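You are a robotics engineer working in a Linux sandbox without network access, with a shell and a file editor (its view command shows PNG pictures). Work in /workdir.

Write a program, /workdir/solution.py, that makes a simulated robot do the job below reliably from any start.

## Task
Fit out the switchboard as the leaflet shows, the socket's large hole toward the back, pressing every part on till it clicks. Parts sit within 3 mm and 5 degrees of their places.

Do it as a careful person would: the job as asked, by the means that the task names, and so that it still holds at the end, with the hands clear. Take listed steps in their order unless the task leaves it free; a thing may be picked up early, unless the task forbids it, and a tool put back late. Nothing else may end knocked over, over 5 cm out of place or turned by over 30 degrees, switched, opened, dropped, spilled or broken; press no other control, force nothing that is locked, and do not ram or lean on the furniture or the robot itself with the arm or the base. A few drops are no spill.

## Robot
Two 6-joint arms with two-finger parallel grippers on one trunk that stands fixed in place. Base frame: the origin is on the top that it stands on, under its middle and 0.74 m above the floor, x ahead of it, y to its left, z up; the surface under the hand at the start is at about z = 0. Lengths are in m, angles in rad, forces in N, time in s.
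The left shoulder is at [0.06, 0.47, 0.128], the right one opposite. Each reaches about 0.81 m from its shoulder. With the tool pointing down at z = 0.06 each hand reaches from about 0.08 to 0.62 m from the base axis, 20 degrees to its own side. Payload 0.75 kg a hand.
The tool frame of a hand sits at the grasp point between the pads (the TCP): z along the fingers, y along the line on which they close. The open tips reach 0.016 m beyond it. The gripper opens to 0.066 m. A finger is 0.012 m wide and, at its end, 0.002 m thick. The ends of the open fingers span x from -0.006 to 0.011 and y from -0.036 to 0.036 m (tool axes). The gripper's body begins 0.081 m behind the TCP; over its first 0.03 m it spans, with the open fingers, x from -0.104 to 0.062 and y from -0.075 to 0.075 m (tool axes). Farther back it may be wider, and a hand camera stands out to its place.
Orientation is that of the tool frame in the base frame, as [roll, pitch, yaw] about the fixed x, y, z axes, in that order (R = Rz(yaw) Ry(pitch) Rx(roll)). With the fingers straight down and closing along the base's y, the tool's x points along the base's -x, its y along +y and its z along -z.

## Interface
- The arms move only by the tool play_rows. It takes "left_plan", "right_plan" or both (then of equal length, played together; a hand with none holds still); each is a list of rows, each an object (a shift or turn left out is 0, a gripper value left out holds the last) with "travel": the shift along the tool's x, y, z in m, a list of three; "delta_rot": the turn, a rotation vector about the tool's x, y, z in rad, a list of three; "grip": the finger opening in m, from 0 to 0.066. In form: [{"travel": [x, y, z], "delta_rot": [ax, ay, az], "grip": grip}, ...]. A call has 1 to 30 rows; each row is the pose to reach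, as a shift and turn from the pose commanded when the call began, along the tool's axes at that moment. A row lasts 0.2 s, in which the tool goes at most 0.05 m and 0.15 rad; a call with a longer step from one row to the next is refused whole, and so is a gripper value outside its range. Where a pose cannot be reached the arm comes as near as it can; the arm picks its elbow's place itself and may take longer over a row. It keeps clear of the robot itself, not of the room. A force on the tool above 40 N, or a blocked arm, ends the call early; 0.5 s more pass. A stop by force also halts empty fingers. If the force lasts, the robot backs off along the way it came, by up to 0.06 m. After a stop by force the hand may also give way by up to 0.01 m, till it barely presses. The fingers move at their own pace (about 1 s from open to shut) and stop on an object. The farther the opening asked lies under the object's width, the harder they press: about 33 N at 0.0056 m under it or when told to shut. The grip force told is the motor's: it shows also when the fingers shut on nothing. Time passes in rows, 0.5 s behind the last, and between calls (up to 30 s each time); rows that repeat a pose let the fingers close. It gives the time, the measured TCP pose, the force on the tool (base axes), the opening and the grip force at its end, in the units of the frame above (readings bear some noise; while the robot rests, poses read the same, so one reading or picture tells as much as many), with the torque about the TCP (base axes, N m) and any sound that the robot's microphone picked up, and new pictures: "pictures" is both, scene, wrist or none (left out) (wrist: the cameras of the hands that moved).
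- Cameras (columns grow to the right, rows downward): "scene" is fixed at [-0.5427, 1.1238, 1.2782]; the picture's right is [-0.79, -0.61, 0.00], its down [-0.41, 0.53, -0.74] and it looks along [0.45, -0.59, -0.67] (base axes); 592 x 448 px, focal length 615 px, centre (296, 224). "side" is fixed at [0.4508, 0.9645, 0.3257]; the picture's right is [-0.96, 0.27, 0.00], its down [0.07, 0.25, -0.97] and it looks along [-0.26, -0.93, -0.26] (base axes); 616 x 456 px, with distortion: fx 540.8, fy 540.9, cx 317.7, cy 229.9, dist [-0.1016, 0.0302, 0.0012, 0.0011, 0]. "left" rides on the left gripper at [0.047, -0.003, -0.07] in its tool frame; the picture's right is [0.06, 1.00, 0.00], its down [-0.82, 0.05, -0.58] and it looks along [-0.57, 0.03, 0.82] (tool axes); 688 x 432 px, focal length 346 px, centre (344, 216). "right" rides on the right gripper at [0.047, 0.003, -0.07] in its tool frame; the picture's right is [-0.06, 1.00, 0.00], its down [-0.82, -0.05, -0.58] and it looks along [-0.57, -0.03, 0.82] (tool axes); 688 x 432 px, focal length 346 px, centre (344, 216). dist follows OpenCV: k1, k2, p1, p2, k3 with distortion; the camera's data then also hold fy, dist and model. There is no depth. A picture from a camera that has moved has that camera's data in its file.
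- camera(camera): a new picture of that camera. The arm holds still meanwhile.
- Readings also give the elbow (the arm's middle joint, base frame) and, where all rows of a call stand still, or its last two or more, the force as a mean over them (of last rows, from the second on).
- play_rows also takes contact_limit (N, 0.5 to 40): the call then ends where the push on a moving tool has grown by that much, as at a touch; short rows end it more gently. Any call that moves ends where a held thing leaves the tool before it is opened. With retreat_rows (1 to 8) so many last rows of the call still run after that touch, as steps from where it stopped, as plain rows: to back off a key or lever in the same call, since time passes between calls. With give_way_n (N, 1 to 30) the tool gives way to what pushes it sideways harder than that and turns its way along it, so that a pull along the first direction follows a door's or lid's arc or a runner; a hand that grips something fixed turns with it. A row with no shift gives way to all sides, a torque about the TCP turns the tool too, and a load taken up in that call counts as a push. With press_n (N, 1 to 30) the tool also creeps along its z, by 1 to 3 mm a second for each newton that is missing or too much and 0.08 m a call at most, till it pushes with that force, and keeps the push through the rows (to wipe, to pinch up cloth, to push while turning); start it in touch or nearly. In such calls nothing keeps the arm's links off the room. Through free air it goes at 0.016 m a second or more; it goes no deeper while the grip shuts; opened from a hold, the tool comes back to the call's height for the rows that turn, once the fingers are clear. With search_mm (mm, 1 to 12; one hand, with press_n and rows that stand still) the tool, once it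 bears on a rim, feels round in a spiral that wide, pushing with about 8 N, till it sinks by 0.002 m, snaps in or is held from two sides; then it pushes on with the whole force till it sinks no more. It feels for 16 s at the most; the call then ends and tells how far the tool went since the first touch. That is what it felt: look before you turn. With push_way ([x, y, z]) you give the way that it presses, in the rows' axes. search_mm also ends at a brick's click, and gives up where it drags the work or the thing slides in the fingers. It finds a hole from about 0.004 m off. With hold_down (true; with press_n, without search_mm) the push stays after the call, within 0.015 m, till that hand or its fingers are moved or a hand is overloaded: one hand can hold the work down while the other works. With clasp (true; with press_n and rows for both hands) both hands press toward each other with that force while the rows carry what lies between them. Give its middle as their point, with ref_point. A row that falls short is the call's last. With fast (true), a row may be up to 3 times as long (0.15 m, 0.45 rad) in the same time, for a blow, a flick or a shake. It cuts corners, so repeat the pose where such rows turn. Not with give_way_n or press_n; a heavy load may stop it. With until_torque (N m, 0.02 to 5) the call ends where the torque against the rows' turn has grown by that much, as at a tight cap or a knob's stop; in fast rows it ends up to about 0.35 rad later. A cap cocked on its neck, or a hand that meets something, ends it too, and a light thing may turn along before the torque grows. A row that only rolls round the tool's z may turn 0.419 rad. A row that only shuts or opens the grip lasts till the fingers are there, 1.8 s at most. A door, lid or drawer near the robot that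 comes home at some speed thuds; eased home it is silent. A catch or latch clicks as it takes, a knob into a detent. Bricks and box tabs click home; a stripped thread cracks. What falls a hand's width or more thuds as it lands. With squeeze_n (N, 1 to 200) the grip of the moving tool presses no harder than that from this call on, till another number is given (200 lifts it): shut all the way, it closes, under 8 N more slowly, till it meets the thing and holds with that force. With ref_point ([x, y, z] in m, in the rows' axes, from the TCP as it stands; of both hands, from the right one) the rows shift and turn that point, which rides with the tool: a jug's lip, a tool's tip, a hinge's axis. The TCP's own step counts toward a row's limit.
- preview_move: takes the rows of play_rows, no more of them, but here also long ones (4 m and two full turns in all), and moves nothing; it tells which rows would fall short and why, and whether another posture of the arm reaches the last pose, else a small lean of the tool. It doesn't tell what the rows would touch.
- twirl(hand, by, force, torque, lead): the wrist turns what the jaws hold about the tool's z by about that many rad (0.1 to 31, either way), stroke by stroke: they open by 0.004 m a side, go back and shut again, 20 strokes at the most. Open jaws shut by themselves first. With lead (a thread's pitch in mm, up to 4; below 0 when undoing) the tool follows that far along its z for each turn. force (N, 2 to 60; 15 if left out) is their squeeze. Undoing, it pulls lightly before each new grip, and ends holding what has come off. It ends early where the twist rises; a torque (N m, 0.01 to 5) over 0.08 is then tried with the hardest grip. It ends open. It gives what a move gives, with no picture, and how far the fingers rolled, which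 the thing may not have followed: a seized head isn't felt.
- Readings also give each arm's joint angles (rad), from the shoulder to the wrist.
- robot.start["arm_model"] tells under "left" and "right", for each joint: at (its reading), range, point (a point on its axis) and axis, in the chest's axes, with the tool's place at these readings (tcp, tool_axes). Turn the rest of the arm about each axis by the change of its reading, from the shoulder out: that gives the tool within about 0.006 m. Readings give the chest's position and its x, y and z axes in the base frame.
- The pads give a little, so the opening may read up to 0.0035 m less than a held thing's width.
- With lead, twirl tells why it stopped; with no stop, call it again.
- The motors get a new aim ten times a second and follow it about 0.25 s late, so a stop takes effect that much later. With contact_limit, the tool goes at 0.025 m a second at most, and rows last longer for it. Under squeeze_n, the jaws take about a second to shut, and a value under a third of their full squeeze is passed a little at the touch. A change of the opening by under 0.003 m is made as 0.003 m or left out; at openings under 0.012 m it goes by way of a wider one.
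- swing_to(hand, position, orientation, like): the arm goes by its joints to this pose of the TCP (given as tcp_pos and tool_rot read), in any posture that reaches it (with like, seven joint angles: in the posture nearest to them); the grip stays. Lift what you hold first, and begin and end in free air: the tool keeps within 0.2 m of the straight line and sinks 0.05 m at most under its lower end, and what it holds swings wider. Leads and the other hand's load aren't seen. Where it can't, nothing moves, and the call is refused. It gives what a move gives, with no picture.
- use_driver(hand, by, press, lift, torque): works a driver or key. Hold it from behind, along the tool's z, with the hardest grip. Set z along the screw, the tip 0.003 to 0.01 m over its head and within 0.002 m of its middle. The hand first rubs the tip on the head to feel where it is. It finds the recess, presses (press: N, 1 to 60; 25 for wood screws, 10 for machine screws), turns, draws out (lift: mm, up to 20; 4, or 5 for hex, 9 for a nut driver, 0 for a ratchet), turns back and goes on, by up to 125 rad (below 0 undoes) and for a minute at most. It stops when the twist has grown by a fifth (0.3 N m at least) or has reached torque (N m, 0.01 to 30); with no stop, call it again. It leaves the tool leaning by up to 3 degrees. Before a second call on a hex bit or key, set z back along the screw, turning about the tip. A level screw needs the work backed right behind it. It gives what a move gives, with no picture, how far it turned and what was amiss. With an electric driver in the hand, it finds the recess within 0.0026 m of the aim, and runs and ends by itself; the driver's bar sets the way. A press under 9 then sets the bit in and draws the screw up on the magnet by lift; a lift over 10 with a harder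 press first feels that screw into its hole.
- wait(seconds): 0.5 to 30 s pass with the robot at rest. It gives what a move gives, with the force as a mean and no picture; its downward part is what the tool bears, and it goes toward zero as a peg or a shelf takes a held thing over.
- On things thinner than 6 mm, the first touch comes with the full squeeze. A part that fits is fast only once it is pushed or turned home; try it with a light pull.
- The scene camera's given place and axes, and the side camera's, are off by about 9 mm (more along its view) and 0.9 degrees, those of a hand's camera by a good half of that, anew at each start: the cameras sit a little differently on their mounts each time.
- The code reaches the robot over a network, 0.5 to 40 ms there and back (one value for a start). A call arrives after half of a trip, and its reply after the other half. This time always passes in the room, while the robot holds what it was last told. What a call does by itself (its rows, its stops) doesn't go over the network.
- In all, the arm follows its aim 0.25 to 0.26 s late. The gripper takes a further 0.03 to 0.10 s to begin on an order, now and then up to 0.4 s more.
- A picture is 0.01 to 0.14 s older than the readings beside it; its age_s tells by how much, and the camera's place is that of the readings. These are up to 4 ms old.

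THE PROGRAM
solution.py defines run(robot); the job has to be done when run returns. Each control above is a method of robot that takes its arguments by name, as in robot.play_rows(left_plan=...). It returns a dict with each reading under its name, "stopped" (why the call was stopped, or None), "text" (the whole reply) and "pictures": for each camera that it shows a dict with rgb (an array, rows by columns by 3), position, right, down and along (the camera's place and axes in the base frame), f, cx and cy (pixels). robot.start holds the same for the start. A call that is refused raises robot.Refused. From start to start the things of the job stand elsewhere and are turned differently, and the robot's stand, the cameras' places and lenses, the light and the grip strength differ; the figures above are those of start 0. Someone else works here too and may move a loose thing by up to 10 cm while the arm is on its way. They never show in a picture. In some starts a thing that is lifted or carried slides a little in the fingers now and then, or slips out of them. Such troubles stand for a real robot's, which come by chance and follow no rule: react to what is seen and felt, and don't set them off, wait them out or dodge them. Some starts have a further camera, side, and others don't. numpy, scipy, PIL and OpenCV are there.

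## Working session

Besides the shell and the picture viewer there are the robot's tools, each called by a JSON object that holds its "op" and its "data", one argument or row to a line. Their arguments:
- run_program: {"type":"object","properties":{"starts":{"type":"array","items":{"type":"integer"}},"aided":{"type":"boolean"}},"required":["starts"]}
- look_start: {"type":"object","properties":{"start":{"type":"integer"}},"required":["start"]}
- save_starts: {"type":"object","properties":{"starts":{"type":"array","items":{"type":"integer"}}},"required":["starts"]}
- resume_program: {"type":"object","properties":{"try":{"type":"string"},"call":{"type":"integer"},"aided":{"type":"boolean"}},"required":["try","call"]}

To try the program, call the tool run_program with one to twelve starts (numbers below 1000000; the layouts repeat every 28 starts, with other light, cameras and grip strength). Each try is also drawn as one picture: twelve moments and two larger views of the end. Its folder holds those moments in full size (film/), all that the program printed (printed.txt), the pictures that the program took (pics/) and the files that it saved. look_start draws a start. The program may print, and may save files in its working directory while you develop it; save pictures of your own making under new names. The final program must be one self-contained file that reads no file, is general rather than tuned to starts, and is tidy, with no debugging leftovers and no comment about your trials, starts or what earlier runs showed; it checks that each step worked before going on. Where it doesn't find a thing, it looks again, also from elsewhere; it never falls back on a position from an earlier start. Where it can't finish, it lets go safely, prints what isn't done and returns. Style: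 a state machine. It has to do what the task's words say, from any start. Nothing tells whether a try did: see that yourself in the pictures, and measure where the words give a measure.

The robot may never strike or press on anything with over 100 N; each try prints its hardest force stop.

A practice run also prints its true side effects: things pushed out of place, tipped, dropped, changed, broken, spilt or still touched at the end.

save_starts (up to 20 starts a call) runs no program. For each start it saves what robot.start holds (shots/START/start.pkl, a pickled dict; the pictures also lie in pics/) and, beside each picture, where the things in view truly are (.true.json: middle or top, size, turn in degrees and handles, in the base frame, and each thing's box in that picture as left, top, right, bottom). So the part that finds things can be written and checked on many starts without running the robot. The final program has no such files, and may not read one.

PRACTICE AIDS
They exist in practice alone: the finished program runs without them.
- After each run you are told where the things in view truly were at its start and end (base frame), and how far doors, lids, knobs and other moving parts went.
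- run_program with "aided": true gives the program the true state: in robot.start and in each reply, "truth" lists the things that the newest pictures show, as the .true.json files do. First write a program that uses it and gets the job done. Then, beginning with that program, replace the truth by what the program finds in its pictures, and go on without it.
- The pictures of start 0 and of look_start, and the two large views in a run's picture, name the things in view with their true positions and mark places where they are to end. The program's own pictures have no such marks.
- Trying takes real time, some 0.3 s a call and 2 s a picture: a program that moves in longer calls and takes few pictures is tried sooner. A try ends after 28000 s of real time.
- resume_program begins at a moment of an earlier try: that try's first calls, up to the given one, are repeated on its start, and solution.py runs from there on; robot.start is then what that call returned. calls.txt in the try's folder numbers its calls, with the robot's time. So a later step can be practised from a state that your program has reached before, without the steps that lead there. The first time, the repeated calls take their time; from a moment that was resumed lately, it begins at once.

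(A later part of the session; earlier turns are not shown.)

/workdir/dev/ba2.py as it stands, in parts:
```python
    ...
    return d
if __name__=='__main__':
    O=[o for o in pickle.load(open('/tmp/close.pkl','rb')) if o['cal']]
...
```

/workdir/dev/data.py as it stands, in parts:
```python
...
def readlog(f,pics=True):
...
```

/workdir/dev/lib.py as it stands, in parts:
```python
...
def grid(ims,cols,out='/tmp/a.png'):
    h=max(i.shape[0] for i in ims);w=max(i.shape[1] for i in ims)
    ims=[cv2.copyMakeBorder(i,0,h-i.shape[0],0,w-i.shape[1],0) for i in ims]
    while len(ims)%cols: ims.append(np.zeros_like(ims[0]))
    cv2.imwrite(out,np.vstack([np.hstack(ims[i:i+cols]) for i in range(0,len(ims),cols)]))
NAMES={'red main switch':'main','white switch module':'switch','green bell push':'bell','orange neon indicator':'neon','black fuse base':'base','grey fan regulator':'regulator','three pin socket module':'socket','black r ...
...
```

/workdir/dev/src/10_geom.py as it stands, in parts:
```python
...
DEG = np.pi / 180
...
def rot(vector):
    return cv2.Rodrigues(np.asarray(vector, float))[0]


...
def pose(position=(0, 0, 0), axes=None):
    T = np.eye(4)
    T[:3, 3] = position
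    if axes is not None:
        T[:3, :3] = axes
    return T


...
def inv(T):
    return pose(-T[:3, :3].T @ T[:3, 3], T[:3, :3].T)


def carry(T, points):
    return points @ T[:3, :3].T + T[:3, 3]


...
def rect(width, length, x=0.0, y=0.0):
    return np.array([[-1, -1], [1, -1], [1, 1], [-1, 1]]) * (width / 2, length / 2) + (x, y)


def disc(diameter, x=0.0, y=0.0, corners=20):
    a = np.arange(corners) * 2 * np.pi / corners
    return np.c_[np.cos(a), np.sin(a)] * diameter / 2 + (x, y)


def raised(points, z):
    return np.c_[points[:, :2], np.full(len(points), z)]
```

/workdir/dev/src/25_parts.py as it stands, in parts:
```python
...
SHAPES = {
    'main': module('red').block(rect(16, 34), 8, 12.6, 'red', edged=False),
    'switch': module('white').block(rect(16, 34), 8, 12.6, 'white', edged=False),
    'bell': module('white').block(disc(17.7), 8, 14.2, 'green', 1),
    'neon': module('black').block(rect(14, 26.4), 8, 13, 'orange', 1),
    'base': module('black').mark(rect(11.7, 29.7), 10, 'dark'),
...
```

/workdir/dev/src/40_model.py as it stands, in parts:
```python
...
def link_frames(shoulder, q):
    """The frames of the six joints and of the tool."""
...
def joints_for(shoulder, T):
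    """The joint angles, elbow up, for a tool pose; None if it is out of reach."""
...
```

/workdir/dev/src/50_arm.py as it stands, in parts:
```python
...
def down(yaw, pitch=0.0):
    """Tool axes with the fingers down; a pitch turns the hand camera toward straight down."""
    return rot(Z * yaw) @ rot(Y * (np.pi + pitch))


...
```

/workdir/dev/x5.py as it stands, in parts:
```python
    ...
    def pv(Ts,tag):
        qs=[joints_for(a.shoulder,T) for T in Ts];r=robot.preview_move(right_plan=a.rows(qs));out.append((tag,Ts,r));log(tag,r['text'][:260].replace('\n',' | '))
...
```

```bash
cd /workdir/dev; cat src/40_model.py src/50_arm.py; cat rec.py build.py lib.py data.py
```

```text
# ---------------------------------------------------------------- the arm's geometry

LINKS = ((-Z, (0, 0, 0)), (Y, (60, 0, 300)), (Y, (0, 0, 300)), (-Z, (0, 0, 0)), (Y, (0, 0, 0)), (-Z, (0, 0, 200)))
REAL_JOINTS = [0, 1, 3, 4, 5, 6]
WIDE = 66.0   # the gripper's full opening
TIP = 16.8    # how far the fingertips reach beyond the TCP
# Three edges of a finger in the tool frame, y counted from the finger's inner face, and their outward side.
FINGER_EDGES = (((6.03, -0.11, 16.84), (-1.6, -0.17, 16.77), (0, -1, 1)),
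                ((8.32, 2.18, 16.0), (15.56, 17.92, -20.0), (1, 0, 1)),
                ((-1.6, -0.17, 16.77), (-22.38, 5.67, -40.0), (0, -1, 0)))


def link_frames(shoulder, q):
    """The frames of the six joints and of the tool."""
    frames, T = [], pose(shoulder)
    for (axis, link), angle in zip(LINKS, q):
        frames.append(T @ turn(axis * angle))
        T = frames[-1] @ pose(link)
    return frames + [T]


def joints_for(shoulder, T):
    """The joint angles, elbow up, for a tool pose; None if it is out of reach."""
    x, y, z = T[:3, 3] - 200 * T[:3, 2] - shoulder
    out, upper = np.hypot(x, y), np.hypot(60, 300)
    cosine = (upper ** 2 + out ** 2 + z ** 2 - 300 ** 2) / (2 * upper * np.hypot(out, z))
    if abs(cosine) > 1:
        return None
    heading, lean = np.arctan2(y, x), np.arctan2(out, z) - np.arccos(cosine)
    fore = np.arctan2(out - upper * np.sin(lean), z - upper * np.cos(lean))
    R = (rot(Z * heading) @ rot(Y * fore)).T @ T[:3, :3]
    lean -= np.arctan2(60, 300)
    return np.array([-heading, lean, fore - lean, -np.arctan2(R[1, 2], R[0, 2]),
                     np.arccos(np.clip(R[2, 2], -1, 1)), -np.arctan2(R[2, 1], -R[2, 0])])


def gravity_torques(q):
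    """Roughly what the arm's own weight puts on each joint, in N m."""
    frames = link_frames((0, 0, 0), q)
    at = np.array([T[:3, 3] for T in frames]) / 1000
    masses = (((at[1] + at[2]) / 2, 0.8, 2), ((at[2] + at[4]) / 2, 0.7, 3), (0.55 * at[4] + 0.45 * at[6], 0.7, 6))
    axes = np.array([T[:3, :3] @ axis for T, (axis, _) in zip(frames, LINKS)])
    return sum(9.81 * kg * (np.cross(Z, centre - at[:6]) * axes).sum(1) * (np.arange(6) < joints)
               for centre, kg, joints in masses)


def finger_edges(opening):
    return [(np.array(a) * (1, side, 1) + Y * side * opening / 2, np.array(b) * (1, side, 1) + Y * side * opening / 2,
             np.array(out) * (1, side, 1)) for side in (-1, 1) for a, b, out in FINGER_EDGES]


def cover_fingers(view, tool, opening):
    finger = ((8.5, 0, 17), (-2, -0.3, 17), (-26, 6.5, -50), (8.5, 3, 17), (15.6, 18, -20), (0, 40, -40))
    behind = ((15.6, 18, -20), (-26, 6.5, -50), (15.6, 120, -20), (-26, 120, -50))
    for side, outline in itertools.product((-1, 1), (finger, behind)):
        view.cover(carry(tool, np.array(outline) * (1, side, 1) + Y * side * opening / 2))


def find_mount(pictures, openings, mount, cast):
    """The camera's true pose on the hand, told by where the pictures show the fingers."""
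    views = [View(picture, np.eye(4), cast) for picture in pictures]
    fingers, tool = Shape(), inv(mount)
    for a, b, out in finger_edges(np.mean(openings)):
        a, b = carry(tool, np.array([a, b]))
        fingers.lines.append((a, b, unit(-a), tool[:3, :3] @ out, 0.0, 'black', True))
    points, normals, _ = edge_spots(fingers, np.eye(4), views[0], 12)
    shifts = np.array(list(itertools.product(np.arange(-15, 15.1), np.arange(-15, 15.1), range(-15, 16, 3))))
    pixels = views[0].pixels(points + shifts[:, None])
    light = np.log(np.mean([cv2.blur(view.rgb.max(2), (3, 3)) for view in views], axis=0) + 12)
    inside, outside = (ndimage.map_coordinates(light, (pixels + k * normals).T[::-1], order=0, mode='nearest')
                       for k in (-4, 4))
    T = pose(shifts[np.clip(outside - inside, -1, 0.8).sum(0).argmax()])
    T, met = fit_edges(fingers, T, views, (5, 5, 5, 0.6, 0.6, 0.6), 8)
    return mount @ inv(T), met


USUAL_ERRORS = np.array([0, 0, 0, 0, 0, 0, 0.3, 2.5, 4]) / 1000


def misreading(q, errors):
    """How far the joints truly are from their readings: errors[:6], and a sag of errors[6:] per N m."""
    return errors[:6] + np.r_[0, errors[6:9], errors[8], 0] * gravity_torques(q)


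def true_tool(shoulder, q, errors):
    return link_frames(shoulder, q + misreading(q, errors))[-1]


def find_joint_errors(shoulder, sightings):
    """The errors under which all sightings (joint angles, box in the tool frame) show one level box.
    Gives them with the worst disagreement left, in mm."""
    spread = np.array([20, 10, 15, 50, 30, 40, 1, 2, 2]) / 1000

    def misses(x):
        box = pose((x[9], x[10], BOX_HEIGHT), rot(Z * x[11]))
        return np.array([gap(box, true_tool(shoulder, q, x[:9]) @ T) for q, T in sightings]) * (1, 1, 1, 150, 150, 150)

    first = true_tool(shoulder, sightings[0][0], USUAL_ERRORS) @ sightings[0][1]
    x = np.r_[USUAL_ERRORS, first[:2, 3], np.arctan2(first[1, 0], first[0, 0])]
    x = least_squares(lambda x: np.r_[misses(x).ravel() / 0.4, (x[:9] - USUAL_ERRORS) / spread], x, x_scale='jac').x
    return x[:9], abs(misses(x)).max()


# ---------------------------------------------------------------- one arm

class Trouble(Exception):
    """A step did not work out."""


def down(yaw, pitch=0.0):
    """Tool axes with the fingers down; a pitch turns the hand camera toward straight down."""
    return rot(Z * yaw) @ rot(Y * (np.pi + pitch))


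def joint_lag(q):
    """How far a command has to lead each joint to hold it, and how much more to move it."""
    torque = gravity_torques(q)
    return (-np.array([0, 2.9, 3.2, 5, 5, 0]) * torque / 1000,
            np.array([2.5, 3.5 + 1.75 * abs(torque[1]), 8.5, 4, 5, 3.5]) / 1000)


class Arm:
    """Moves one arm to true poses in spite of its misreading, sagging and sticking joints."""

    def __init__(self, robot, name):
        start = robot.start
        self.robot, self.name = robot, name
        self.shoulder = (np.array(start['arm_model'][name]['point'][1]) + start['chest position']) * 1000
        self.side = np.sign(self.shoulder[1])
        self.errors = USUAL_ERRORS
        self.note(start)
        self.aim = self.q
        picture = start['pictures'][name]
        axes = Rotation.from_matrix(np.array([picture[key] for key in ('right', 'down', 'along')]).T).as_matrix()
        self.mount = inv(self.as_read(self.q)) @ pose(np.array(picture['position']) * 1000, axes)
        self.cast = colour_cast([picture])

    def note(self, reply):
        axes = Rotation.from_euler('xyz', reply[self.name + '_tool_rot']).as_matrix()
        self.q = joints_for(self.shoulder, pose(np.array(reply[self.name + '_tcp_pos']) * 1000, axes))
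        self.opening = reply[self.name + '_opening'] * 1000
        self.reply = reply

    def as_read(self, q):
        return link_frames(self.shoulder, q)[-1]

    @property
    def tool(self):
        return true_tool(self.shoulder, self.q, self.errors)

    def joints(self, T):
        """The joint readings at which the tool truly is at T; None if that posture is not a good one."""
        q = joints_for(self.shoulder, T)
        if q is None:
            return None
        q = q - misreading(q, self.errors)
        return q if self.allowed(q) else None

    def allowed(self, q):
        """Within the joints' ranges, and with the elbow not swung far out beside the robot."""
        overhang = -300 * np.sin(q[1]) * np.sin(q[0]) * self.side + 46 * abs(np.cos(q[0]))
        return overhang < 128 and q[2] > 0.3 and abs(q[3]) < 1.9 and 0.3 < q[4] < 2.16 and abs(q[5]) < 2.98

    def route(self, start, end):
        """Joint angles for rows from start to end, the tool's height changing evenly."""
        first, last = self.as_read(start), self.as_read(end)
        swing = abs(end - start)
        count = int(max(swing @ (600, 600, 500, 200, 200, 0) / 50, np.linalg.norm(gap(first, last)[:3]) / 35,
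                        (swing[[0, 3, 4, 5]].sum() + abs((end - start)[1:3].sum())) / 0.13)) + 1
        steps = []
        for share in np.arange(1, count + 1) / count:
            q = start + (end - start) * share
            T = self.as_read(q)
            T[2, 3] = first[2, 3] + (last[2, 3] - first[2, 3]) * share
            level = joints_for(self.shoulder, T)
            steps.append(q if level is None or level[2] < 0.3 else level)
        return steps

    def rows(self, aims, grip=None):
        base = inv(self.as_read(self.aim))
        rows = []
        for aim in aims:
            step = base @ self.as_read(aim)
            rows.append({'travel': (step[:3, 3] / 1000).tolist(), 'delta_rot': rotvec(step[:3, :3]).tolist()})
            if grip is not None:
                rows[-1]['grip'] = grip / 1000
        return rows

    def play(self, aims, grip=None, **options):
        """Commands these joint angles, one a row. Tells whether all rows ran."""
        for first in range(0, len(aims), 30):
            batch = aims[first:first + 30]
            self.note(self.robot.play_rows(**{self.name + '_plan': self.rows(batch, grip)}, **options))
            if self.reply['stopped']:
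                self.aim = self.q
                return False
            hold, slip = joint_lag(self.q)
            self.aim = self.q + hold + np.clip(batch[-1] - self.q - hold, -slip - 0.004, slip + 0.004)
        return True

    def aims_through(self, targets):
        """Commands that bring the joints to each of these angles in turn."""
        aims, q, aim = [], self.q, self.aim
        for target in targets:
            hold, slip = joint_lag(target)
            lead = np.where(abs(target - q) < 0.0012, aim - target, hold + np.sign(target - q) * slip)
            aims += self.route(aim, target + lead)
            q, aim = target, target + lead
        return aims

    def go(self, *poses, grip=None, within=None, tries=4, **options):
        """Moves the tool through the poses, then corrects it till it is within so many mm of the last."""
        targets = [self.joints(T) for T in poses]
        if any(target is None for target in targets):
            raise Trouble(f'the {self.name} arm does not reach there')
        for _ in range(tries):
            aims, before = self.aims_through(targets), targets[-2] if len(targets) > 1 else self.q
            if not self.play(aims + aims[-1:], grip, **options):
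                return False
            hold, slip = joint_lag(self.q)
            self.aim = np.where(abs(self.q - before) > 0.03, self.q + hold + np.sign(self.q - before) * slip, self.aim)
            miss = gap(self.tool, poses[-1])
            if np.linalg.norm(miss[:3]) < (within or 12) and np.linalg.norm(miss[3:]) < 0.05:
                break
            targets = targets[-1:]
        return np.linalg.norm(miss[:3]) < 12

    def grip(self, opening, **options):
        self.play([self.aim] * 2, opening, **options)

    def picture(self):
        return self.robot.camera(camera=self.name)['pictures'][self.name]

    def view(self, picture=None):
        picture = picture or self.picture()
        view = View(picture, self.tool @ self.mount, self.cast)
        cover_fingers(view, self.tool, self.opening)
        return view

    def looking_at(self, point, distance, yaw, pitch):
        """The tool pose whose camera has a point at that distance, clear of the fingers."""
        axes = down(yaw, pitch)
        return pose(point - axes @ (self.mount[:3, 3] + distance * (rot(-Y * 18 * DEG) @ Z)), axes)

    def viewpoint(self, point, distance, yaw, pitch, clear=lambda T: True):
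        """The nearest such pose that the arm can take."""
        changes = itertools.product(range(-180, 180, 15), range(-40, 41, 5))
        for more_yaw, more_pitch in sorted(changes, key=lambda c: np.hypot(c[0] / 3, c[1])):
            T = self.looking_at(point, distance, yaw + more_yaw * DEG, pitch + more_pitch * DEG)
            if self.joints(T) is not None and clear(T):
                return T
        raise Trouble(f'the {self.name} camera cannot be brought there')

    def bearing(self, point):
        return np.arctan2(point[1] - self.shoulder[1], point[0] - self.shoulder[0])




# ---- development only ----
import pickle, time, traceback
class Recorder:
    def __init__(s, robot):
        s._r = robot; s.start = robot.start; s.Refused = robot.Refused
        s._f = open('log.pkl', 'wb'); s.n = 0; s.put('start', {}, robot.start)
    def put(s, name, k, r):
        r = dict(r)
        if 'pictures' in r: r['pictures'] = {c: {**p, 'rgb': cv2.imencode('.png', p['rgb'])[1]} for c, p in r['pictures'].items() if c in ('left', 'right')}
        r['wall'] = time.time(); pickle.dump((name, k, r), s._f); s._f.flush(); s.n += 1
    def __getattr__(s, name):
        def call(**k):
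            r = getattr(s._r, name)(**k)
            if name != 'preview_move': s.put(name, k, r); s.last = r
            return r
        return call
_log = None
def log(*a):
    global _log
    if _log is None: _log = open('notes.txt', 'w'); np.set_printoptions(suppress=True, linewidth=200, precision=2)
    print('[%d]' % (REC.n - 1), *a, file=_log, flush=True)
def run(robot):
    global REC
    REC = Recorder(robot)
    try: main(REC)
    except Exception:
        log(traceback.format_exc()); print(traceback.format_exc()[-600:])
import sys,glob
s=''.join(open(f).read() for f in sorted(glob.glob('/workdir/dev/src/*.py')))
if len(sys.argv)>1: s=s.replace('def run(robot)','def main(robot)')+open('/workdir/dev/rec.py').read()+''.join(open('/workdir/dev/'+f).read() for f in sys.argv[1:] if f!='dev')
open('/workdir/solution.py','w').write(s)
import glob,os,pickle,sys,time
_d=os.path.dirname(os.path.abspath(__file__))
for _f in sorted(glob.glob(_d+'/src/*.py')): exec(compile(open(_f).read(),_f,'exec'),globals())
np.set_printoptions(suppress=True,linewidth=200,precision=2)
def draw(view,items,sc=2,im=None):
    if im is None:
        im=view.rgb[:,:,::-1].copy();im[view.blind>0]=im[view.blind>0]*.6+(40,0,40)
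        im=cv2.resize(im.astype(np.uint8),None,fx=sc,fy=sc,interpolation=cv2.INTER_CUBIC)
    for S,T,txt in items:
        P=edge_spots(S,T,view,2)[0]
        for q in view.pixels(P): cv2.circle(im,tuple(((q+.5)*sc-.5).round().astype(int)),0,(255,0,255),-1)
        if txt: cv2.putText(im,txt,tuple((view.pixels(T[:3,3])*sc+(-30,-14*sc)).astype(int)),0,.45,(0,255,255),1)
    return im
def grid(ims,cols,out='/tmp/a.png'):
    h=max(i.shape[0] for i in ims);w=max(i.shape[1] for i in ims)
    ims=[cv2.copyMakeBorder(i,0,h-i.shape[0],0,w-i.shape[1],0) for i in ims]
    while len(ims)%cols: ims.append(np.zeros_like(ims[0]))
    cv2.imwrite(out,np.vstack([np.hstack(ims[i:i+cols]) for i in range(0,len(ims),cols)]))
NAMES={'red main switch':'main','white switch module':'switch','green bell push':'bell','orange neon indicator':'neon','black fuse base':'base','grey fan regulator':'regulator','three pin socket module':'socket','black regulator knob':'knob','china fuse carrier':'carrier','gold cover frame':'frame'}

BOX=board(())
from lib import *
def campose(p): return pose(np.array(p['position'])*1e3,Rotation.from_matrix(np.array([p['right'],p['down'],p['along']]).T).as_matrix())
def toolpose(r,h): return pose(np.array(r[h+'_tcp_pos'])*1e3,Rotation.from_euler('xyz',r[h+'_tool_rot']).as_matrix())
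def shoulder(st,h): return (np.array(st['arm_model'][h]['point'][1])+st['chest position'])*1e3
def boxtruth(st):
    b=[t for t in st['truth'] if t['name']=='switchboard box'][0]
    return pose(np.array(b['centre'])*1e3+(0,0,19),rot([0,0,np.radians(b['yaw'])]))
def views(sel=None):
    CAL=pickle.load(open('/tmp/cal.pkl','rb'));cur=None
    for (f,h),(sh,M,cast,e,S) in CAL.items():
        if f!=cur: log=pickle.load(open(f,'rb'));cur=f
        st=log[0][2];W=boxtruth(st);G=np.eye(4)
        if S:
            B=true_tool(sh,S[0][0],e)@S[0][1];a=np.arctan2(*(W[:3,3]-sh)[1::-1])-np.arctan2(*(B[:3,3]-sh)[1::-1])
            e=e.copy();e[0]-=a
        for i,(n,k,r) in enumerate(log):
            if h not in r.get('pictures',{}) or i==0 or r[h+'_opening']<.06 or ('21' in f and i>54) or (sel and not sel(f,h,i)): continue
            tool=true_tool(sh,joints_for(sh,toolpose(r,h)),e);v=View(r['pictures'][h],tool@M,cast);cover_fingers(v,tool,r[h+'_opening']*1e3)
            v.tag=f'{f[12:-8]}{h[0]}{i}';v.truth=[t for t in r.get('truth',[]) if t['name'] in NAMES];v.box=W;v.tool=tool;v.cal=bool(S)
            yield v
def mkview(o):
    v=View(dict(rgb=o['rgb'],f=345.9,cx=344,cy=216),o['cam'],o['cast']);v.blind=o['blind'].astype(np.uint8);return v
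def crop(v,S,T,txt='',n=250):
    u=v.pixels(carry(T,S.corners));c=(u.min(0)+u.max(0))/2;k=n/(np.ptp(u,axis=0).max()*1.2)
    M=np.array([[k,0,n/2-k*c[0]],[0,k,n/2-k*c[1]]]);im=cv2.warpAffine((255*(v.rgb[:,:,::-1]/255)**.75).astype(np.uint8),M,(n,n),flags=cv2.INTER_CUBIC)
    P=edge_spots(S,T,v,4/k)[0]
    for q in v.pixels(P)@M[:,:2].T+M[:,2]: cv2.circle(im,tuple(q.round().astype(int)),0,(255,0,255),-1)
    cv2.putText(im,txt,(2,12),0,.42,(0,255,255));return im
def readlog(f,pics=True):
    out=[]
    with open(f if f.endswith('.pkl') else glob.glob('/workdir/runs/%s*'%f)[0]+'/log.pkl','rb') as h:
        while True:
            try: n,k,r=pickle.load(h)
            except (EOFError,pickle.UnpicklingError): return out
            if pics:
                for p in r.get('pictures',{}).values(): p['rgb']=cv2.imdecode(p['rgb'],1)
            out.append((n,k,r))
```

```bash
cd /workdir/dev; cat xh.py x4.py s1.py
```

```text
def extra(a): return {k:v for k,v in a.reply.items() if not k.startswith(('left','right','chest','stopped in')) and k not in('text','pictures','truth','t') and v}
def calibrate(a):
    s=a.side;P=[]
    for x,y in((300,380),(260,250)):
        a.go(pose((x,s*y,240),down(-s*20*DEG,15*DEG)),grip=WIDE);P.append(a.picture())
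    a.cast=colour_cast(P);a.mount,met=find_mount(P,[a.opening],a.mount,a.cast)
    box=pose((270,-20,38),rot(-Z*np.pi/2));S=[]
    for d,yaw,pitch in((260,0,10),(260,60,20),(180,-90,0),(200,-150,10),(200,0,0),(220,30,35)):
        a.go(a.viewpoint(box[:3,3],d,s*yaw*DEG,pitch*DEG));v=a.view();T,m=find_box(v,box,board(()))
        if T is not None:
            S.append((a.q,inv(a.tool)@T));a.errors,w=find_joint_errors(a.shoulder,S);box=a.tool@S[-1][1]
            box=pose(np.r_[box[:2,3],38],rot(Z*np.arctan2(box[1,0],box[0,0])))
        log(a.name,'box',m,box[:3,3],a.errors*1e3,w)
    return box
def park(a): a.go(pose(np.r_[a.tool[:2,3],200],a.tool[:3,:3]),pose((300,a.side*380,220),down(0)))
U=np.array([1,1,1,57.3,57.3,57.3])
NAMES={'red main switch':'main','white switch module':'switch','green bell push':'bell','orange neon indicator':'neon','black fuse base':'base','grey fan regulator':'regulator','three pin socket module':'socket','black regulator knob':'knob','china fuse carrier':'carrier','gold cover frame':'frame'}
def main(robot):
    L,R=Arm(robot,'left'),Arm(robot,'right');park(R);a=L;box=calibrate(a);done=[];rng=np.random.default_rng(0)
    TT=list({(t['name'],tuple(np.round(t['centre'],2))):t for t in robot.start['truth']+robot.last['truth']}.values())
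    def level(B): return pose(np.r_[B[:2,3],38],rot(Z*np.arctan2(B[1,0],B[0,0])))
    for kind,wrong,right in(('switch',6,6),('socket',5,5)):
        t=[t for t in TT if NAMES.get(t['name'])==kind and t['tilt']==0 and t['centre'][1]>0.1][0]
        c=np.array(t['centre'])*1e3;S=SHAPES[kind];BS=board(done)
        a.go(pose(np.r_[a.tool[:2,3],110],a.tool[:3,:3]),pose(c+Z*65,down(-np.pi/2,5*DEG)),grip=WIDE)
        v=a.view();s=identify(v,c,[kind],USUAL_RESTS[:1]);R0=rot(Z*np.arctan2(s.T[1,0],s.T[0,0]))
        T,met=fit_edges(S,pose(s.middle-R0@S.middle,R0),[v],(3,3,3,.5,.5,5))
        G=min((T@turn(Z*f)@pose((2,0,18.8),rot(Y*np.pi)) for f in(0,np.pi)),key=lambda G:np.linalg.norm(gap(G,a.tool)[3:]));
        a.go(moved(G,Z*18),within=1.5);a.go(G,within=1.5);a.grip(0);H=inv(a.tool)@T
        a.go(moved(G,Z*70))
        def look(step):
            nonlocal H,box
            v=a.view();T2,met=fit_edges(S,a.tool@H,[v],(2,1,2,2,6,2),14,a.tool[:3,:3]);dH=gap(H,inv(a.tool)@T2)*U;H=inv(a.tool)@T2
            if step is None: return
            v.cover(carry(T2,S.corners));B,m=fit_edges(BS,level(box),[v],(3,3,1,.4,.4,1.5),12);log('   H',dH[[0,2,4]],'%.2f'%met,'box',gap(level(box),B)*U,'%.2f'%m);box=B
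        def seat(step):
            P=box@LEAFLET[step][1]
            return min((P@turn(Z*f) for f in(0,np.pi)),key=lambda P:np.linalg.norm(gap(P@inv(H),a.tool)[3:]))
        def at(step,h,off=(0,0)): return moved(seat(step),box[:3,:3]@np.r_[off,h])@inv(H)
        def where(step): g=gap(seat(step),a.tool@H);return np.r_[g[:3]@box[:3,:3],g[3:]@box[:3,:3]]*U
        def leaning(step,dx,dy,dz,share,off):
            P=box@LEAFLET[step][1];w=S.size[0]/2-1.8;c=np.array([w,18.65,-15]);th=2.3/(2*w)
            Q=P@pose((w+.35-dx+off[0],19.05-dy+off[1],dz),rot(np.array([-3.5*DEG,th,0])*share))@pose(-c)
            return Q@inv(P)@seat(step)@inv(H)
        look(None)
        if wrong:
            a.go(at(wrong,60),at(wrong,24))
            for n in range(40):
                if n%4==0: look(wrong)
                off=rng.normal(size=2)*.8*(n>=12)
                if n<12:
                    a.go(at(wrong,34),at(wrong,28),at(wrong,22),tries=1);log(kind,'air',where(wrong)-(0,0,22,0,0,0));continue
                a.go(at(wrong,24,off),at(wrong,18,off),at(wrong,9,off),tries=1);w=where(wrong)
                log(kind,'peck',off,'->',w,np.array(a.reply['left_wrist_force']))
                a.go(moved(a.tool,Z*9),at(wrong,30),tries=1)
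        a.go(at(right,45),at(right,24));look(right);a.go(at(right,17),within=.8);look(right)
        for n in range(6):
            a.go(at(right,26),at(right,18),at(right,9),tries=1);w=where(right);log('try',w)
            if w[2]<12.5: break
            a.go(moved(a.tool,Z*9),at(right,30),tries=1)
        for h in(4,0,-3,-6,-9,-12,-16):
            a.play(a.aims_through([a.joints(at(right,h))])[-1:]*2);log(kind,'push',h,where(right),a.reply.get('left_wrist_force'),extra(a))
            if 'heard' in a.reply: break
        a.grip(56);a.go(moved(a.tool,Z*50));a.view();log([(t['centre'],t['yaw'],t['tilt']) for t in robot.last['truth'] if NAMES.get(t['name'])==kind]);done.append(right)
    print(a.reply['t'])
from data import *
ims=[];rows=[]
for v in views(lambda f,h,i:'005' in f and i in(3,4)):
    v.cover(carry(v.box,BOX.corners));t=time.time()
    F=find_parts(v,list(SHAPES),lambda p:40<p[0]<440 and abs(p[1])<560)
    txt=[]
    for s in F:
        tr=min(v.truth,key=lambda t:np.linalg.norm(np.array(t['centre'])*1e3-s.middle));d=s.middle-np.array(tr['centre'])*1e3
        ok=NAMES[tr['name']]==s.kind and np.linalg.norm(d)<15
        rows.append((ok,*d,np.degrees(tilt(s.T))-tr['tilt'],s.share))
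        if not ok:txt.append(f"{s.kind}!{NAMES[tr['name']]} d{np.linalg.norm(d):.0f} sh{s.share:.2f}")
    miss=[NAMES[t['name']] for t in v.truth if v.sees(v.pixels(np.array([t['centre']])*1e3))[0] and not any(np.linalg.norm(np.array(t['centre'])*1e3-s.middle)<15 for s in F)]
    print(v.tag,len(F),txt,'miss',miss,'%.1fs'%(time.time()-t))
    ims.append(draw(v,[(SHAPES[s.kind],s.T,'%s %.2f'%(s.kind[:4],s.share)) for s in F],1)[:330])
R=np.array(rows);R=R[R[:,0]>0];print(len(R),R.mean(0),R.std(0),R.min(0),R.max(0))
grid(ims[1::2],3)
```

View /workdir/start0/pics/000_scene.png

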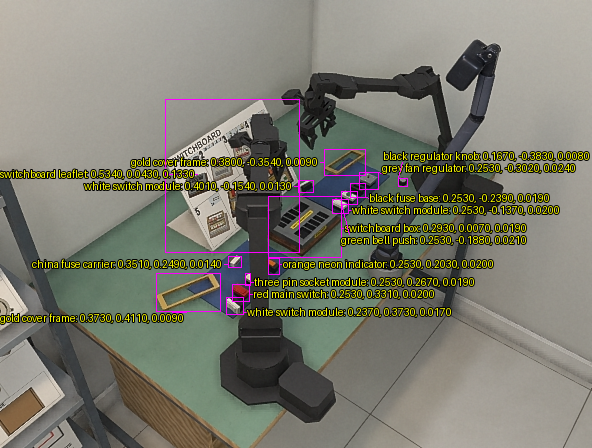

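```bash
cd /workdir/dev; python3 - <<'E'
import pickle,numpy as np,collections
from lib import NAMES
T=pickle.load(open('/tmp/truths.pkl','rb'))
print(len(T)); 
for t in T[0]: print({k:(np.round(v,3).tolist() if isinstance(v,(list,float)) else v) for k,v in t.items() if k not in('box','boxes')})
c=collections.Counter()
for l,ts in T.items():
    for t in ts:
        if t['name'] in NAMES: c[NAMES[t['name']], 'lying' if t['tilt']>30 else 'up' if t['tilt']<3 else 'tilted']+=1
print(sorted(c.items()))
E
ls /workdir/shots | head -50; ls /tmp/*.pkl
```

```text
28
{'name': 'switchboard box', 'centre': [0.293, 0.007, 0.019], 'size': [0.2, 0.156, 0.038], 'yaw': -90.0, 'tilt': 0, 'foot_top_z': [0.0, 0.038]}
{'name': 'red main switch', 'centre': [0.253, 0.331, 0.02], 'size': [0.022, 0.045, 0.028], 'yaw': -90.0, 'tilt': 0, 'foot_top_z': [0.006, 0.035]}
{'name': 'black fuse base', 'centre': [0.253, -0.239, 0.019], 'size': [0.022, 0.045, 0.025], 'yaw': -90.0, 'tilt': 0, 'foot_top_z': [0.006, 0.031]}
{'name': 'orange neon indicator', 'centre': [0.253, 0.203, 0.02], 'size': [0.022, 0.045, 0.028], 'yaw': -90.0, 'tilt': 0, 'foot_top_z': [0.006, 0.034]}
{'name': 'white switch module', 'centre': [0.253, -0.137, 0.02], 'size': [0.022, 0.045, 0.028], 'yaw': -90.0, 'tilt': 0, 'foot_top_z': [0.006, 0.035]}
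{'name': 'grey fan regulator', 'centre': [0.253, -0.302, 0.024], 'size': [0.044, 0.045, 0.035], 'yaw': -90.0, 'tilt': 0, 'foot_top_z': [0.006, 0.041]}
{'name': 'three pin socket module', 'centre': [0.253, 0.267, 0.019], 'size': [0.044, 0.045, 0.025], 'yaw': -90.0, 'tilt': 0, 'foot_top_z': [0.006, 0.031]}
{'name': 'white switch module', 'centre': [0.237, 0.373, 0.017], 'size': [0.022, 0.045, 0.028], 'yaw': -96.0, 'tilt': 84, 'foot_top_z': [0.004, 0.029]}
{'name': 'white switch module', 'centre': [0.348, 0.155, 0.02], 'size': [0.022, 0.045, 0.028], 'yaw': -90.0, 'tilt': 0, 'foot_top_z': [0.006, 0.035]}
{'name': 'white switch module', 'centre': [0.401, -0.154, 0.013], 'size': [0.022, 0.045, 0.028], 'yaw': -9.0, 'tilt': 104, 'foot_top_z': [-0.001, 0.027]}
{'name': 'green bell push', 'centre': [0.253, -0.188, 0.021], 'size': [0.022, 0.045, 0.03], 'yaw': -90.0, 'tilt': 0, 'foot_top_z': [0.006, 0.036]}
{'name': 'china fuse carrier', 'centre': [0.351, 0.249, 0.014], 'size': [0.016, 0.034, 0.022], 'yaw': 9.0, 'tilt': 90, 'foot_top_z': [0.006, 0.022]}
{'name': 'black regulator knob', 'centre': [0.167, -0.383, 0.008], 'size': [0.028, 0.028, 0.015], 'yaw': 27.0, 'tilt': 0, 'foot_top_z': [0.0, 0.015]}
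{'name': 'gold cover frame', 'centre': [0.373, 0.411, 0.009], 'size': [0.165, 0.058, 0.009], 'yaw': -114.0, 'tilt': 3, 'foot_top_z': [0.0, 0.019]}
{'name': 'gold cover frame', 'centre': [0.38, -0.354, 0.009], 'size': [0.165, 0.058, 0.009], 'yaw': -94.0, 'tilt': 5, 'foot_top_z': [0.0, 0.018]}
{'name': 'switchboard leaflet', 'centre': [0.534, 0.043, 0.133], 'size': [0.42, 0.193, 0.265], 'yaw': -89.0, 'tilt': 0, 'foot_top_z': [0.0, 0.265]}
[(('base', 'lying'), 1), (('base', 'up'), 27), (('bell', 'lying'), 4), (('bell', 'up'), 24), (('carrier', 'lying'), 5), (('carrier', 'up'), 23), (('frame', 'tilted'), 26), (('frame', 'up'), 30), (('knob', 'tilted'), 6), (('knob', 'up'), 22), (('main', 'lying'), 13), (('main', 'up'), 15), (('neon', 'up'), 28), (('regulator', 'tilted'), 3), (('regulator', 'up'), 25), (('socket', 'tilted'), 1), (('socket', 'up'), 27), (('switch', 'lying'), 44), (('switch', 'up'), 68)]
0
1
10
11
12
13
14
15
16
17
18
19
2
20
21
22
23
24
25
26
27
28
29
3
4
5
6
7
8
9
/tmp/boxviews.pkl
/tmp/cal.pkl
/tmp/close.pkl
/tmp/close2.pkl
/tmp/col.pkl
/tmp/fing.pkl
/tmp/kobs.pkl
/tmp/lag.pkl
/tmp/truths.pkl
```

```bash
cd /workdir/dev; cat > p1.py <<'E'
from lib import *
TR=pickle.load(open('/tmp/truths.pkl','rb'))
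def tpose(t):
    k=NAMES[t['name']];S=SHAPES[k]
    R=rot(Z*t['yaw']*DEG)@rot(Y*t['tilt']*DEG) if t['tilt']>30 else rot(Z*t['yaw']*DEG)
    return k,pose(np.array(t['centre'])*1e3-R@S.middle,R)
COL={'main':(0,0,255),'switch':(255,255,255),'bell':(0,255,0),'neon':(0,160,255),'base':(90,90,90),'regulator':(170,170,170),'socket':(180,230,240),'knob':(255,0,255),'carrier':(255,255,0),'frame':(0,200,200)}
if __name__=='__main__':
  ims=[]
  for l in sorted(TR)[int(sys.argv[1]):int(sys.argv[2])]:
    im=np.zeros((330,800,3),np.uint8);px=lambda P:(np.c_[400-P[:,1]*.7,320-P[:,0]*.65]).round().astype(np.int32)
    for c,r in(((0,0),45),((60,470),100),((60,-470),100)): cv2.polylines(im,[px(disc(2*r,*c))],True,(80,80,80))
    for t in TR[l]:
        if t['name'] in NAMES:
            k,T=tpose(t)
            for c,_,f in SHAPES[k].pieces[:4]: cv2.polylines(im,[cv2.convexHull(px(carry(T,c)))],True,COL[k])
            if t['tilt']>2: cv2.putText(im,str(t['tilt']),tuple(px(T[None,:3,3])[0]+(12,-8)),0,.35,COL[k])
        else:
            T=pose(np.array(t['centre'])*1e3,rot(Z*t['yaw']*DEG));cv2.polylines(im,[px(carry(T,raised(rect(*np.array(t['size'][:2])*1e3),0)))],True,(120,120,60))
    cv2.putText(im,str(l),(5,20),0,.6,(255,255,255));ims.append(im)
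  grid(ims,2)
E
python3 p1.py 0 8
```

```text
(no output)
```

View /tmp/a.png

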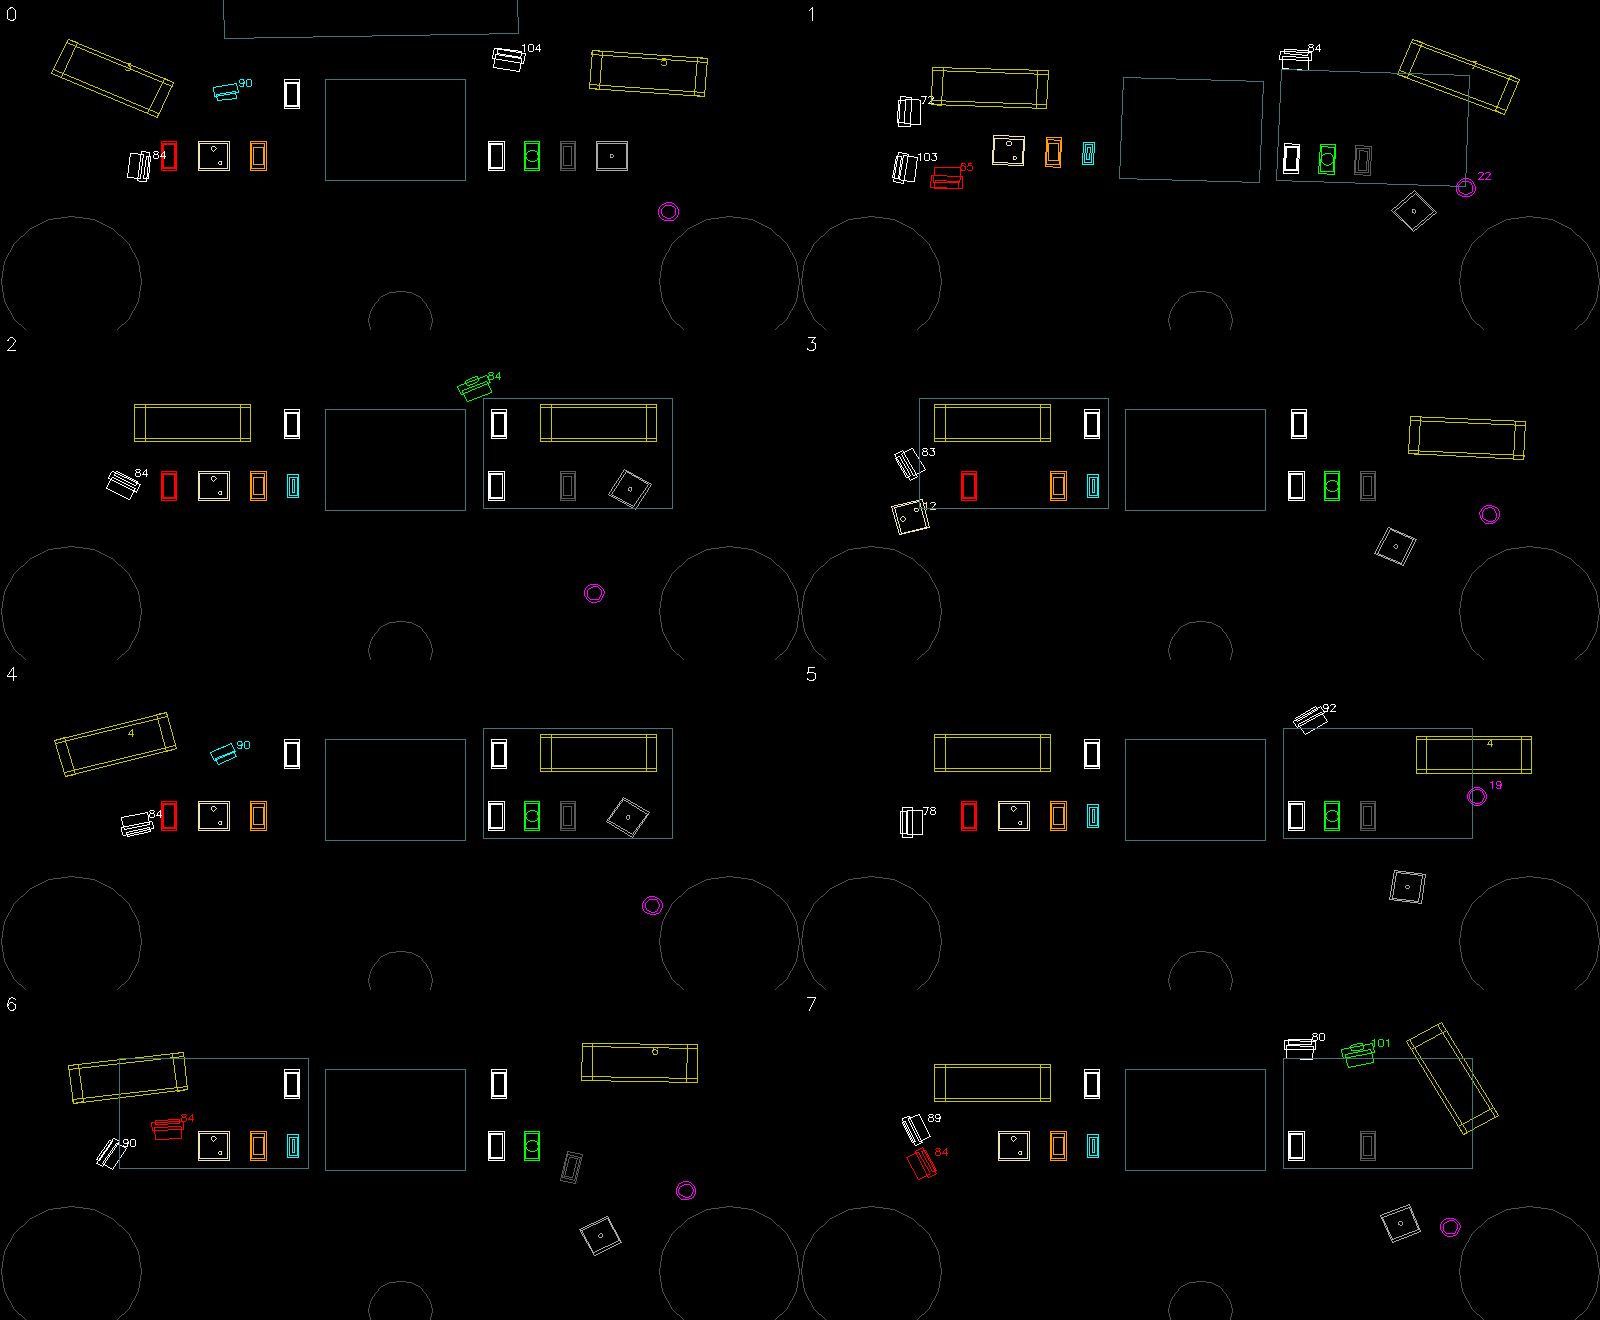

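```bash
cd /workdir/dev; cat x5.py; python3 - <<'E'
from p1 import *
for l,ts in TR.items():
    b=[t for t in ts if t['name']=='switchboard box'][0];f=[t for t in ts if 'leaflet' in t['name']]
    if f: f=f[0];print(l,b['centre'][:2],b['yaw'],f['centre'][:2],f['yaw'],f['size'],'foot-box',round((f['centre'][0]-f['size'][1]/2-b['centre'][0])*1e3),round((f['centre'][1]-b['centre'][1])*1e3))
E
grep -n "swing_to" *.py | head
```

```text
def main(robot):
    a=Arm(robot,'right');out=[]
    def sw(T):
        r=robot.swing_to(hand='right',position=(T[:3,3]/1e3).tolist(),orientation=Rotation.from_matrix(T[:3,:3]).as_euler('xyz').tolist());a.note(r);a.aim=joints_for(a.shoulder,T)
    def pv(Ts,tag):
        qs=[joints_for(a.shoulder,T) for T in Ts];r=robot.preview_move(right_plan=a.rows(qs));out.append((tag,Ts,r));log(tag,r['text'][:260].replace('\n',' | '))
    b=50*DEG;u=rot(Z*b)@X
    for yaw in(0,90,165):
        sw(pose(a.shoulder*(1,1,0)+u*280+Z*110,down(b+yaw*DEG)))
        for lean in(-30,-15,0,15,30,45):
            R=rot(np.cross(Z,u)*lean*DEG)@down(b+yaw*DEG)
            pv([pose(a.shoulder*(1,1,0)+u*280+Z*110,R)]+[pose(a.shoulder*(1,1,0)+u*r+Z*25,R) for r in range(280,70,-10) if r>60-200*np.sin(lean*DEG)],('base',yaw,lean))
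    for yaw in(0,90,180):
        sw(pose((220,-20,110),down(yaw*DEG)))
        for z in(30,110,220):
            pv([pose((x,-20,z),down(yaw*DEG)) for x in range(220,20,-10)],('post',yaw,z))
    log(out[3][2].keys(),out[3][2]['text'])
    pickle.dump(out,open('pv.pkl','wb'))
0 [0.293, 0.007] -90.0 [0.534, 0.043] -89.0 [0.42, 0.193, 0.265] foot-box 145 36
8 [0.293, 0.007] -90.0 [0.523, 0.068] -94.0 [0.42, 0.193, 0.265] foot-box 134 61
15 [0.243, 0.007] -90.0 [0.492, 0.073] -92.0 [0.42, 0.193, 0.265] foot-box 152 66
20 [0.293, -0.043] -90.0 [0.539, -0.149] -100.0 [0.42, 0.193, 0.265] foot-box 150 -106
22 [0.293, -0.043] -90.0 [0.572, 0.029] -85.0 [0.42, 0.193, 0.265] foot-box 182 72
q4.py:7:        if n=='swing_to' and k['hand']==h:C=pose(np.array(k['position'])*1e3,Rotation.from_euler('xyz',k['orientation']).as_matrix())
q6.py:13:        if n=='swing_to' and k['hand']==h: C=pose(np.array(k['position'])*1e3,Rotation.from_euler('xyz',k['orientation']).as_matrix())
x1.py:21:                T=link_frames(sh[h],q0[h])[-1];r=robot.swing_to(hand=h,position=(T[:3,3]/1e3).tolist(),orientation=Rotation.from_matrix(T[:3,:3]).as_euler('xyz').tolist());aim[h]=q0[h]
x1a.py:7:            if n=='swing_to' and k['hand']==h:C=pose(np.array(k['position'])*1e3,Rotation.from_euler('xyz',k['orientation']).as_matrix())
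x1b.py:6:        if n=='swing_to' and k['hand']==h:C=pose(np.array(k['position'])*1e3,Rotation.from_euler('xyz',k['orientation']).as_matrix())
x5.py:4:        r=robot.swing_to(hand='right',position=(T[:3,3]/1e3).tolist(),orientation=Rotation.from_matrix(T[:3,:3]).as_euler('xyz').tolist());a.note(r);a.aim=joints_for(a.shoulder,T)
```

```bash
cd /workdir/dev; cat > p2.py <<'E'
from data import *
def lattice(low,high,pitch):
    return np.stack(np.meshgrid(*[np.linspace(a,b,int(abs(b-a)/pitch)+2) for a,b in zip(low,high)]),-1).reshape(-1,3)
BODY=np.vstack([lattice(*b,20) for b in(((-106,-28,-150),(-20,28,-95)),((20,-25,-110),(64,25,-72)),((-24,-75,-105),(24,75,-60)),((-35,-35,-230),(35,35,-105)),((-10,-40,-45),(10,40,17)))])
sh=np.array([60,-470,128.]);b=50*DEG;u=rot(Z*b)@X
tab={0:(210,190,140,130,120,120),90:(230,210,180,160,160,150),165:(270,210,150,140,130,130)}
for yaw,rs in tab.items():
  for lean,r in zip((-30,-15,0,15,30,45),rs):
    T=pose(sh*(1,1,0)+u*(r-5)+Z*25,rot(np.cross(Z,u)*lean*DEG)@down(b+yaw*DEG));q=joints_for(sh,T);P=carry(T,BODY)
    F=link_frames(sh,q);L=carry(inv(F[1]),P);d=np.linalg.norm(L-np.clip(L[:,2],0,300)[:,None]*Z,axis=1)
    rad=np.hypot(*(P-sh).T[:2])
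    print(yaw,lean,r,q,'upper %.0f'%d.min(),'rad z<30 %.0f z<100 %.0f z<170 %.0f'%tuple(rad[P[:,2]<h].min() for h in(30,100,170)))
out=pickle.load(open('/workdir/runs/014_start3/pv.pkl','rb'))
for tag,Ts,r in out[:18:3]: print(tag,r['text'][:200])
st=readlog('014_start3',False)[0][2];print(st['arm_model']['right']['range'])
E
python3 p2.py
```

```text
0 -30 210 [-0.87 -0.53  2.92  0.    0.23 -0.  ] upper 91 rad z<30 197 z<100 95 z<170 86
0 -15 190 [-0.87 -0.49  2.8  -0.    0.57  0.  ] upper 96 rad z<30 176 z<100 100 z<170 95
0 0 140 [-0.87 -0.51  2.78  0.    0.87 -0.  ] upper 72 rad z<30 125 z<100 71 z<170 71
0 15 130 [-0.87 -0.31  2.67 -0.    1.04 -0.  ] upper 84 rad z<30 111 z<100 111 z<170 82
0 30 120 [-0.87 -0.11  2.57  0.    1.2   0.  ] upper 96 rad z<30 98 z<100 98 z<170 96
0 45 120 [-0.87  0.12  2.45  0.    1.36  0.  ] upper 121 rad z<30 96 z<100 96 z<170 96
90 -30 230 [-0.87 -0.43  2.86 -0.    0.19  1.57] upper 105 rad z<30 183 z<100 108 z<170 106
90 -15 210 [-0.87 -0.4   2.74 -0.    0.54  1.57] upper 108 rad z<30 163 z<100 110 z<170 106
90 0 180 [-0.87 -0.34  2.67 -0.    0.81  1.57] upper 100 rad z<30 135 z<100 100 z<170 100
90 15 160 [-0.87 -0.2   2.58 -0.    1.03  1.57] upper 102 rad z<30 112 z<100 112 z<170 98
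90 30 160 [-0.87  0.01  2.44 -0.    1.22  1.57] upper 121 rad z<30 126 z<100 112 z<170 112
90 45 150 [-0.87  0.18  2.34 -0.    1.4   1.57] upper 134 rad z<30 116 z<100 105 z<170 105
165 -30 270 [-0.87 -0.27  2.74 -0.    0.15  2.88] upper 99 rad z<30 243 z<100 104 z<170 95
165 -15 210 [-0.87 -0.4   2.74  0.    0.54  2.88] upper 62 rad z<30 190 z<100 75 z<170 60
165 0 150 [-0.87 -0.46  2.76 -0.    0.85  2.88] upper 36 rad z<30 130 z<100 116 z<170 35
165 15 140 [-0.87 -0.27  2.64  0.    1.03  2.88] upper 56 rad z<30 117 z<100 117 z<170 54
165 30 130 [-0.87 -0.08  2.54  0.    1.2   2.88] upper 80 rad z<30 105 z<100 105 z<170 78
165 45 130 [-0.87  0.14  2.42 -0.    1.37  2.88] upper 108 rad z<30 104 z<100 104 z<170 104
('base', 0, -30) right hand would fall short: row 10, 11, 12, 13 (row 10: the arm would meet the robot's body; short by 0.012 m and 0.0 rad; no clear posture reaches the last pose from here; it does with the tool turn
('base', 0, 15) right hand would fall short: row 18, 19, 20, 21, 22 (row 18: the arm would meet the robot's body; short by 0.005 m and 0.0 rad; no clear posture reaches the last pose from here)
('base', 90, -30) right hand would fall short: row 8, 9, 10, 11, 12, 13 (row 8: the arm would meet the robot's body; short by 0.01 m and 0.0 rad; no clear posture reaches the last pose from here)
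('base', 90, 15) right hand would fall short: row 15, 16, 17, 18, 19, 20, 21, 22 (row 15: the arm would meet the robot's body; short by 0.012 m and 0.0 rad; no clear posture reaches the last pose from here)
('base', 165, -30) right hand would fall short: row 4, 5, 6, 7, 8, 9, 10, 11, 12, 13 (row 4: the arm would meet the robot's body; short by 0.01 m and 0.0 rad; no clear posture reaches the last pose from here; it does wi
('base', 165, 15) right hand would fall short: row 17, 18, 19, 20, 21, 22 (row 17: the arm would meet the robot's body; short by 0.005 m and 0.0 rad; no clear posture reaches the last pose from here)
[[-3.05433, 3.05433], [-1.81514, 1.22173], [0.0, 0.0], [0.03491, 3.10669], [-3.05433, 3.05433], [-1.8326, 2.19911], [-3.05433, 3.05433]]
```

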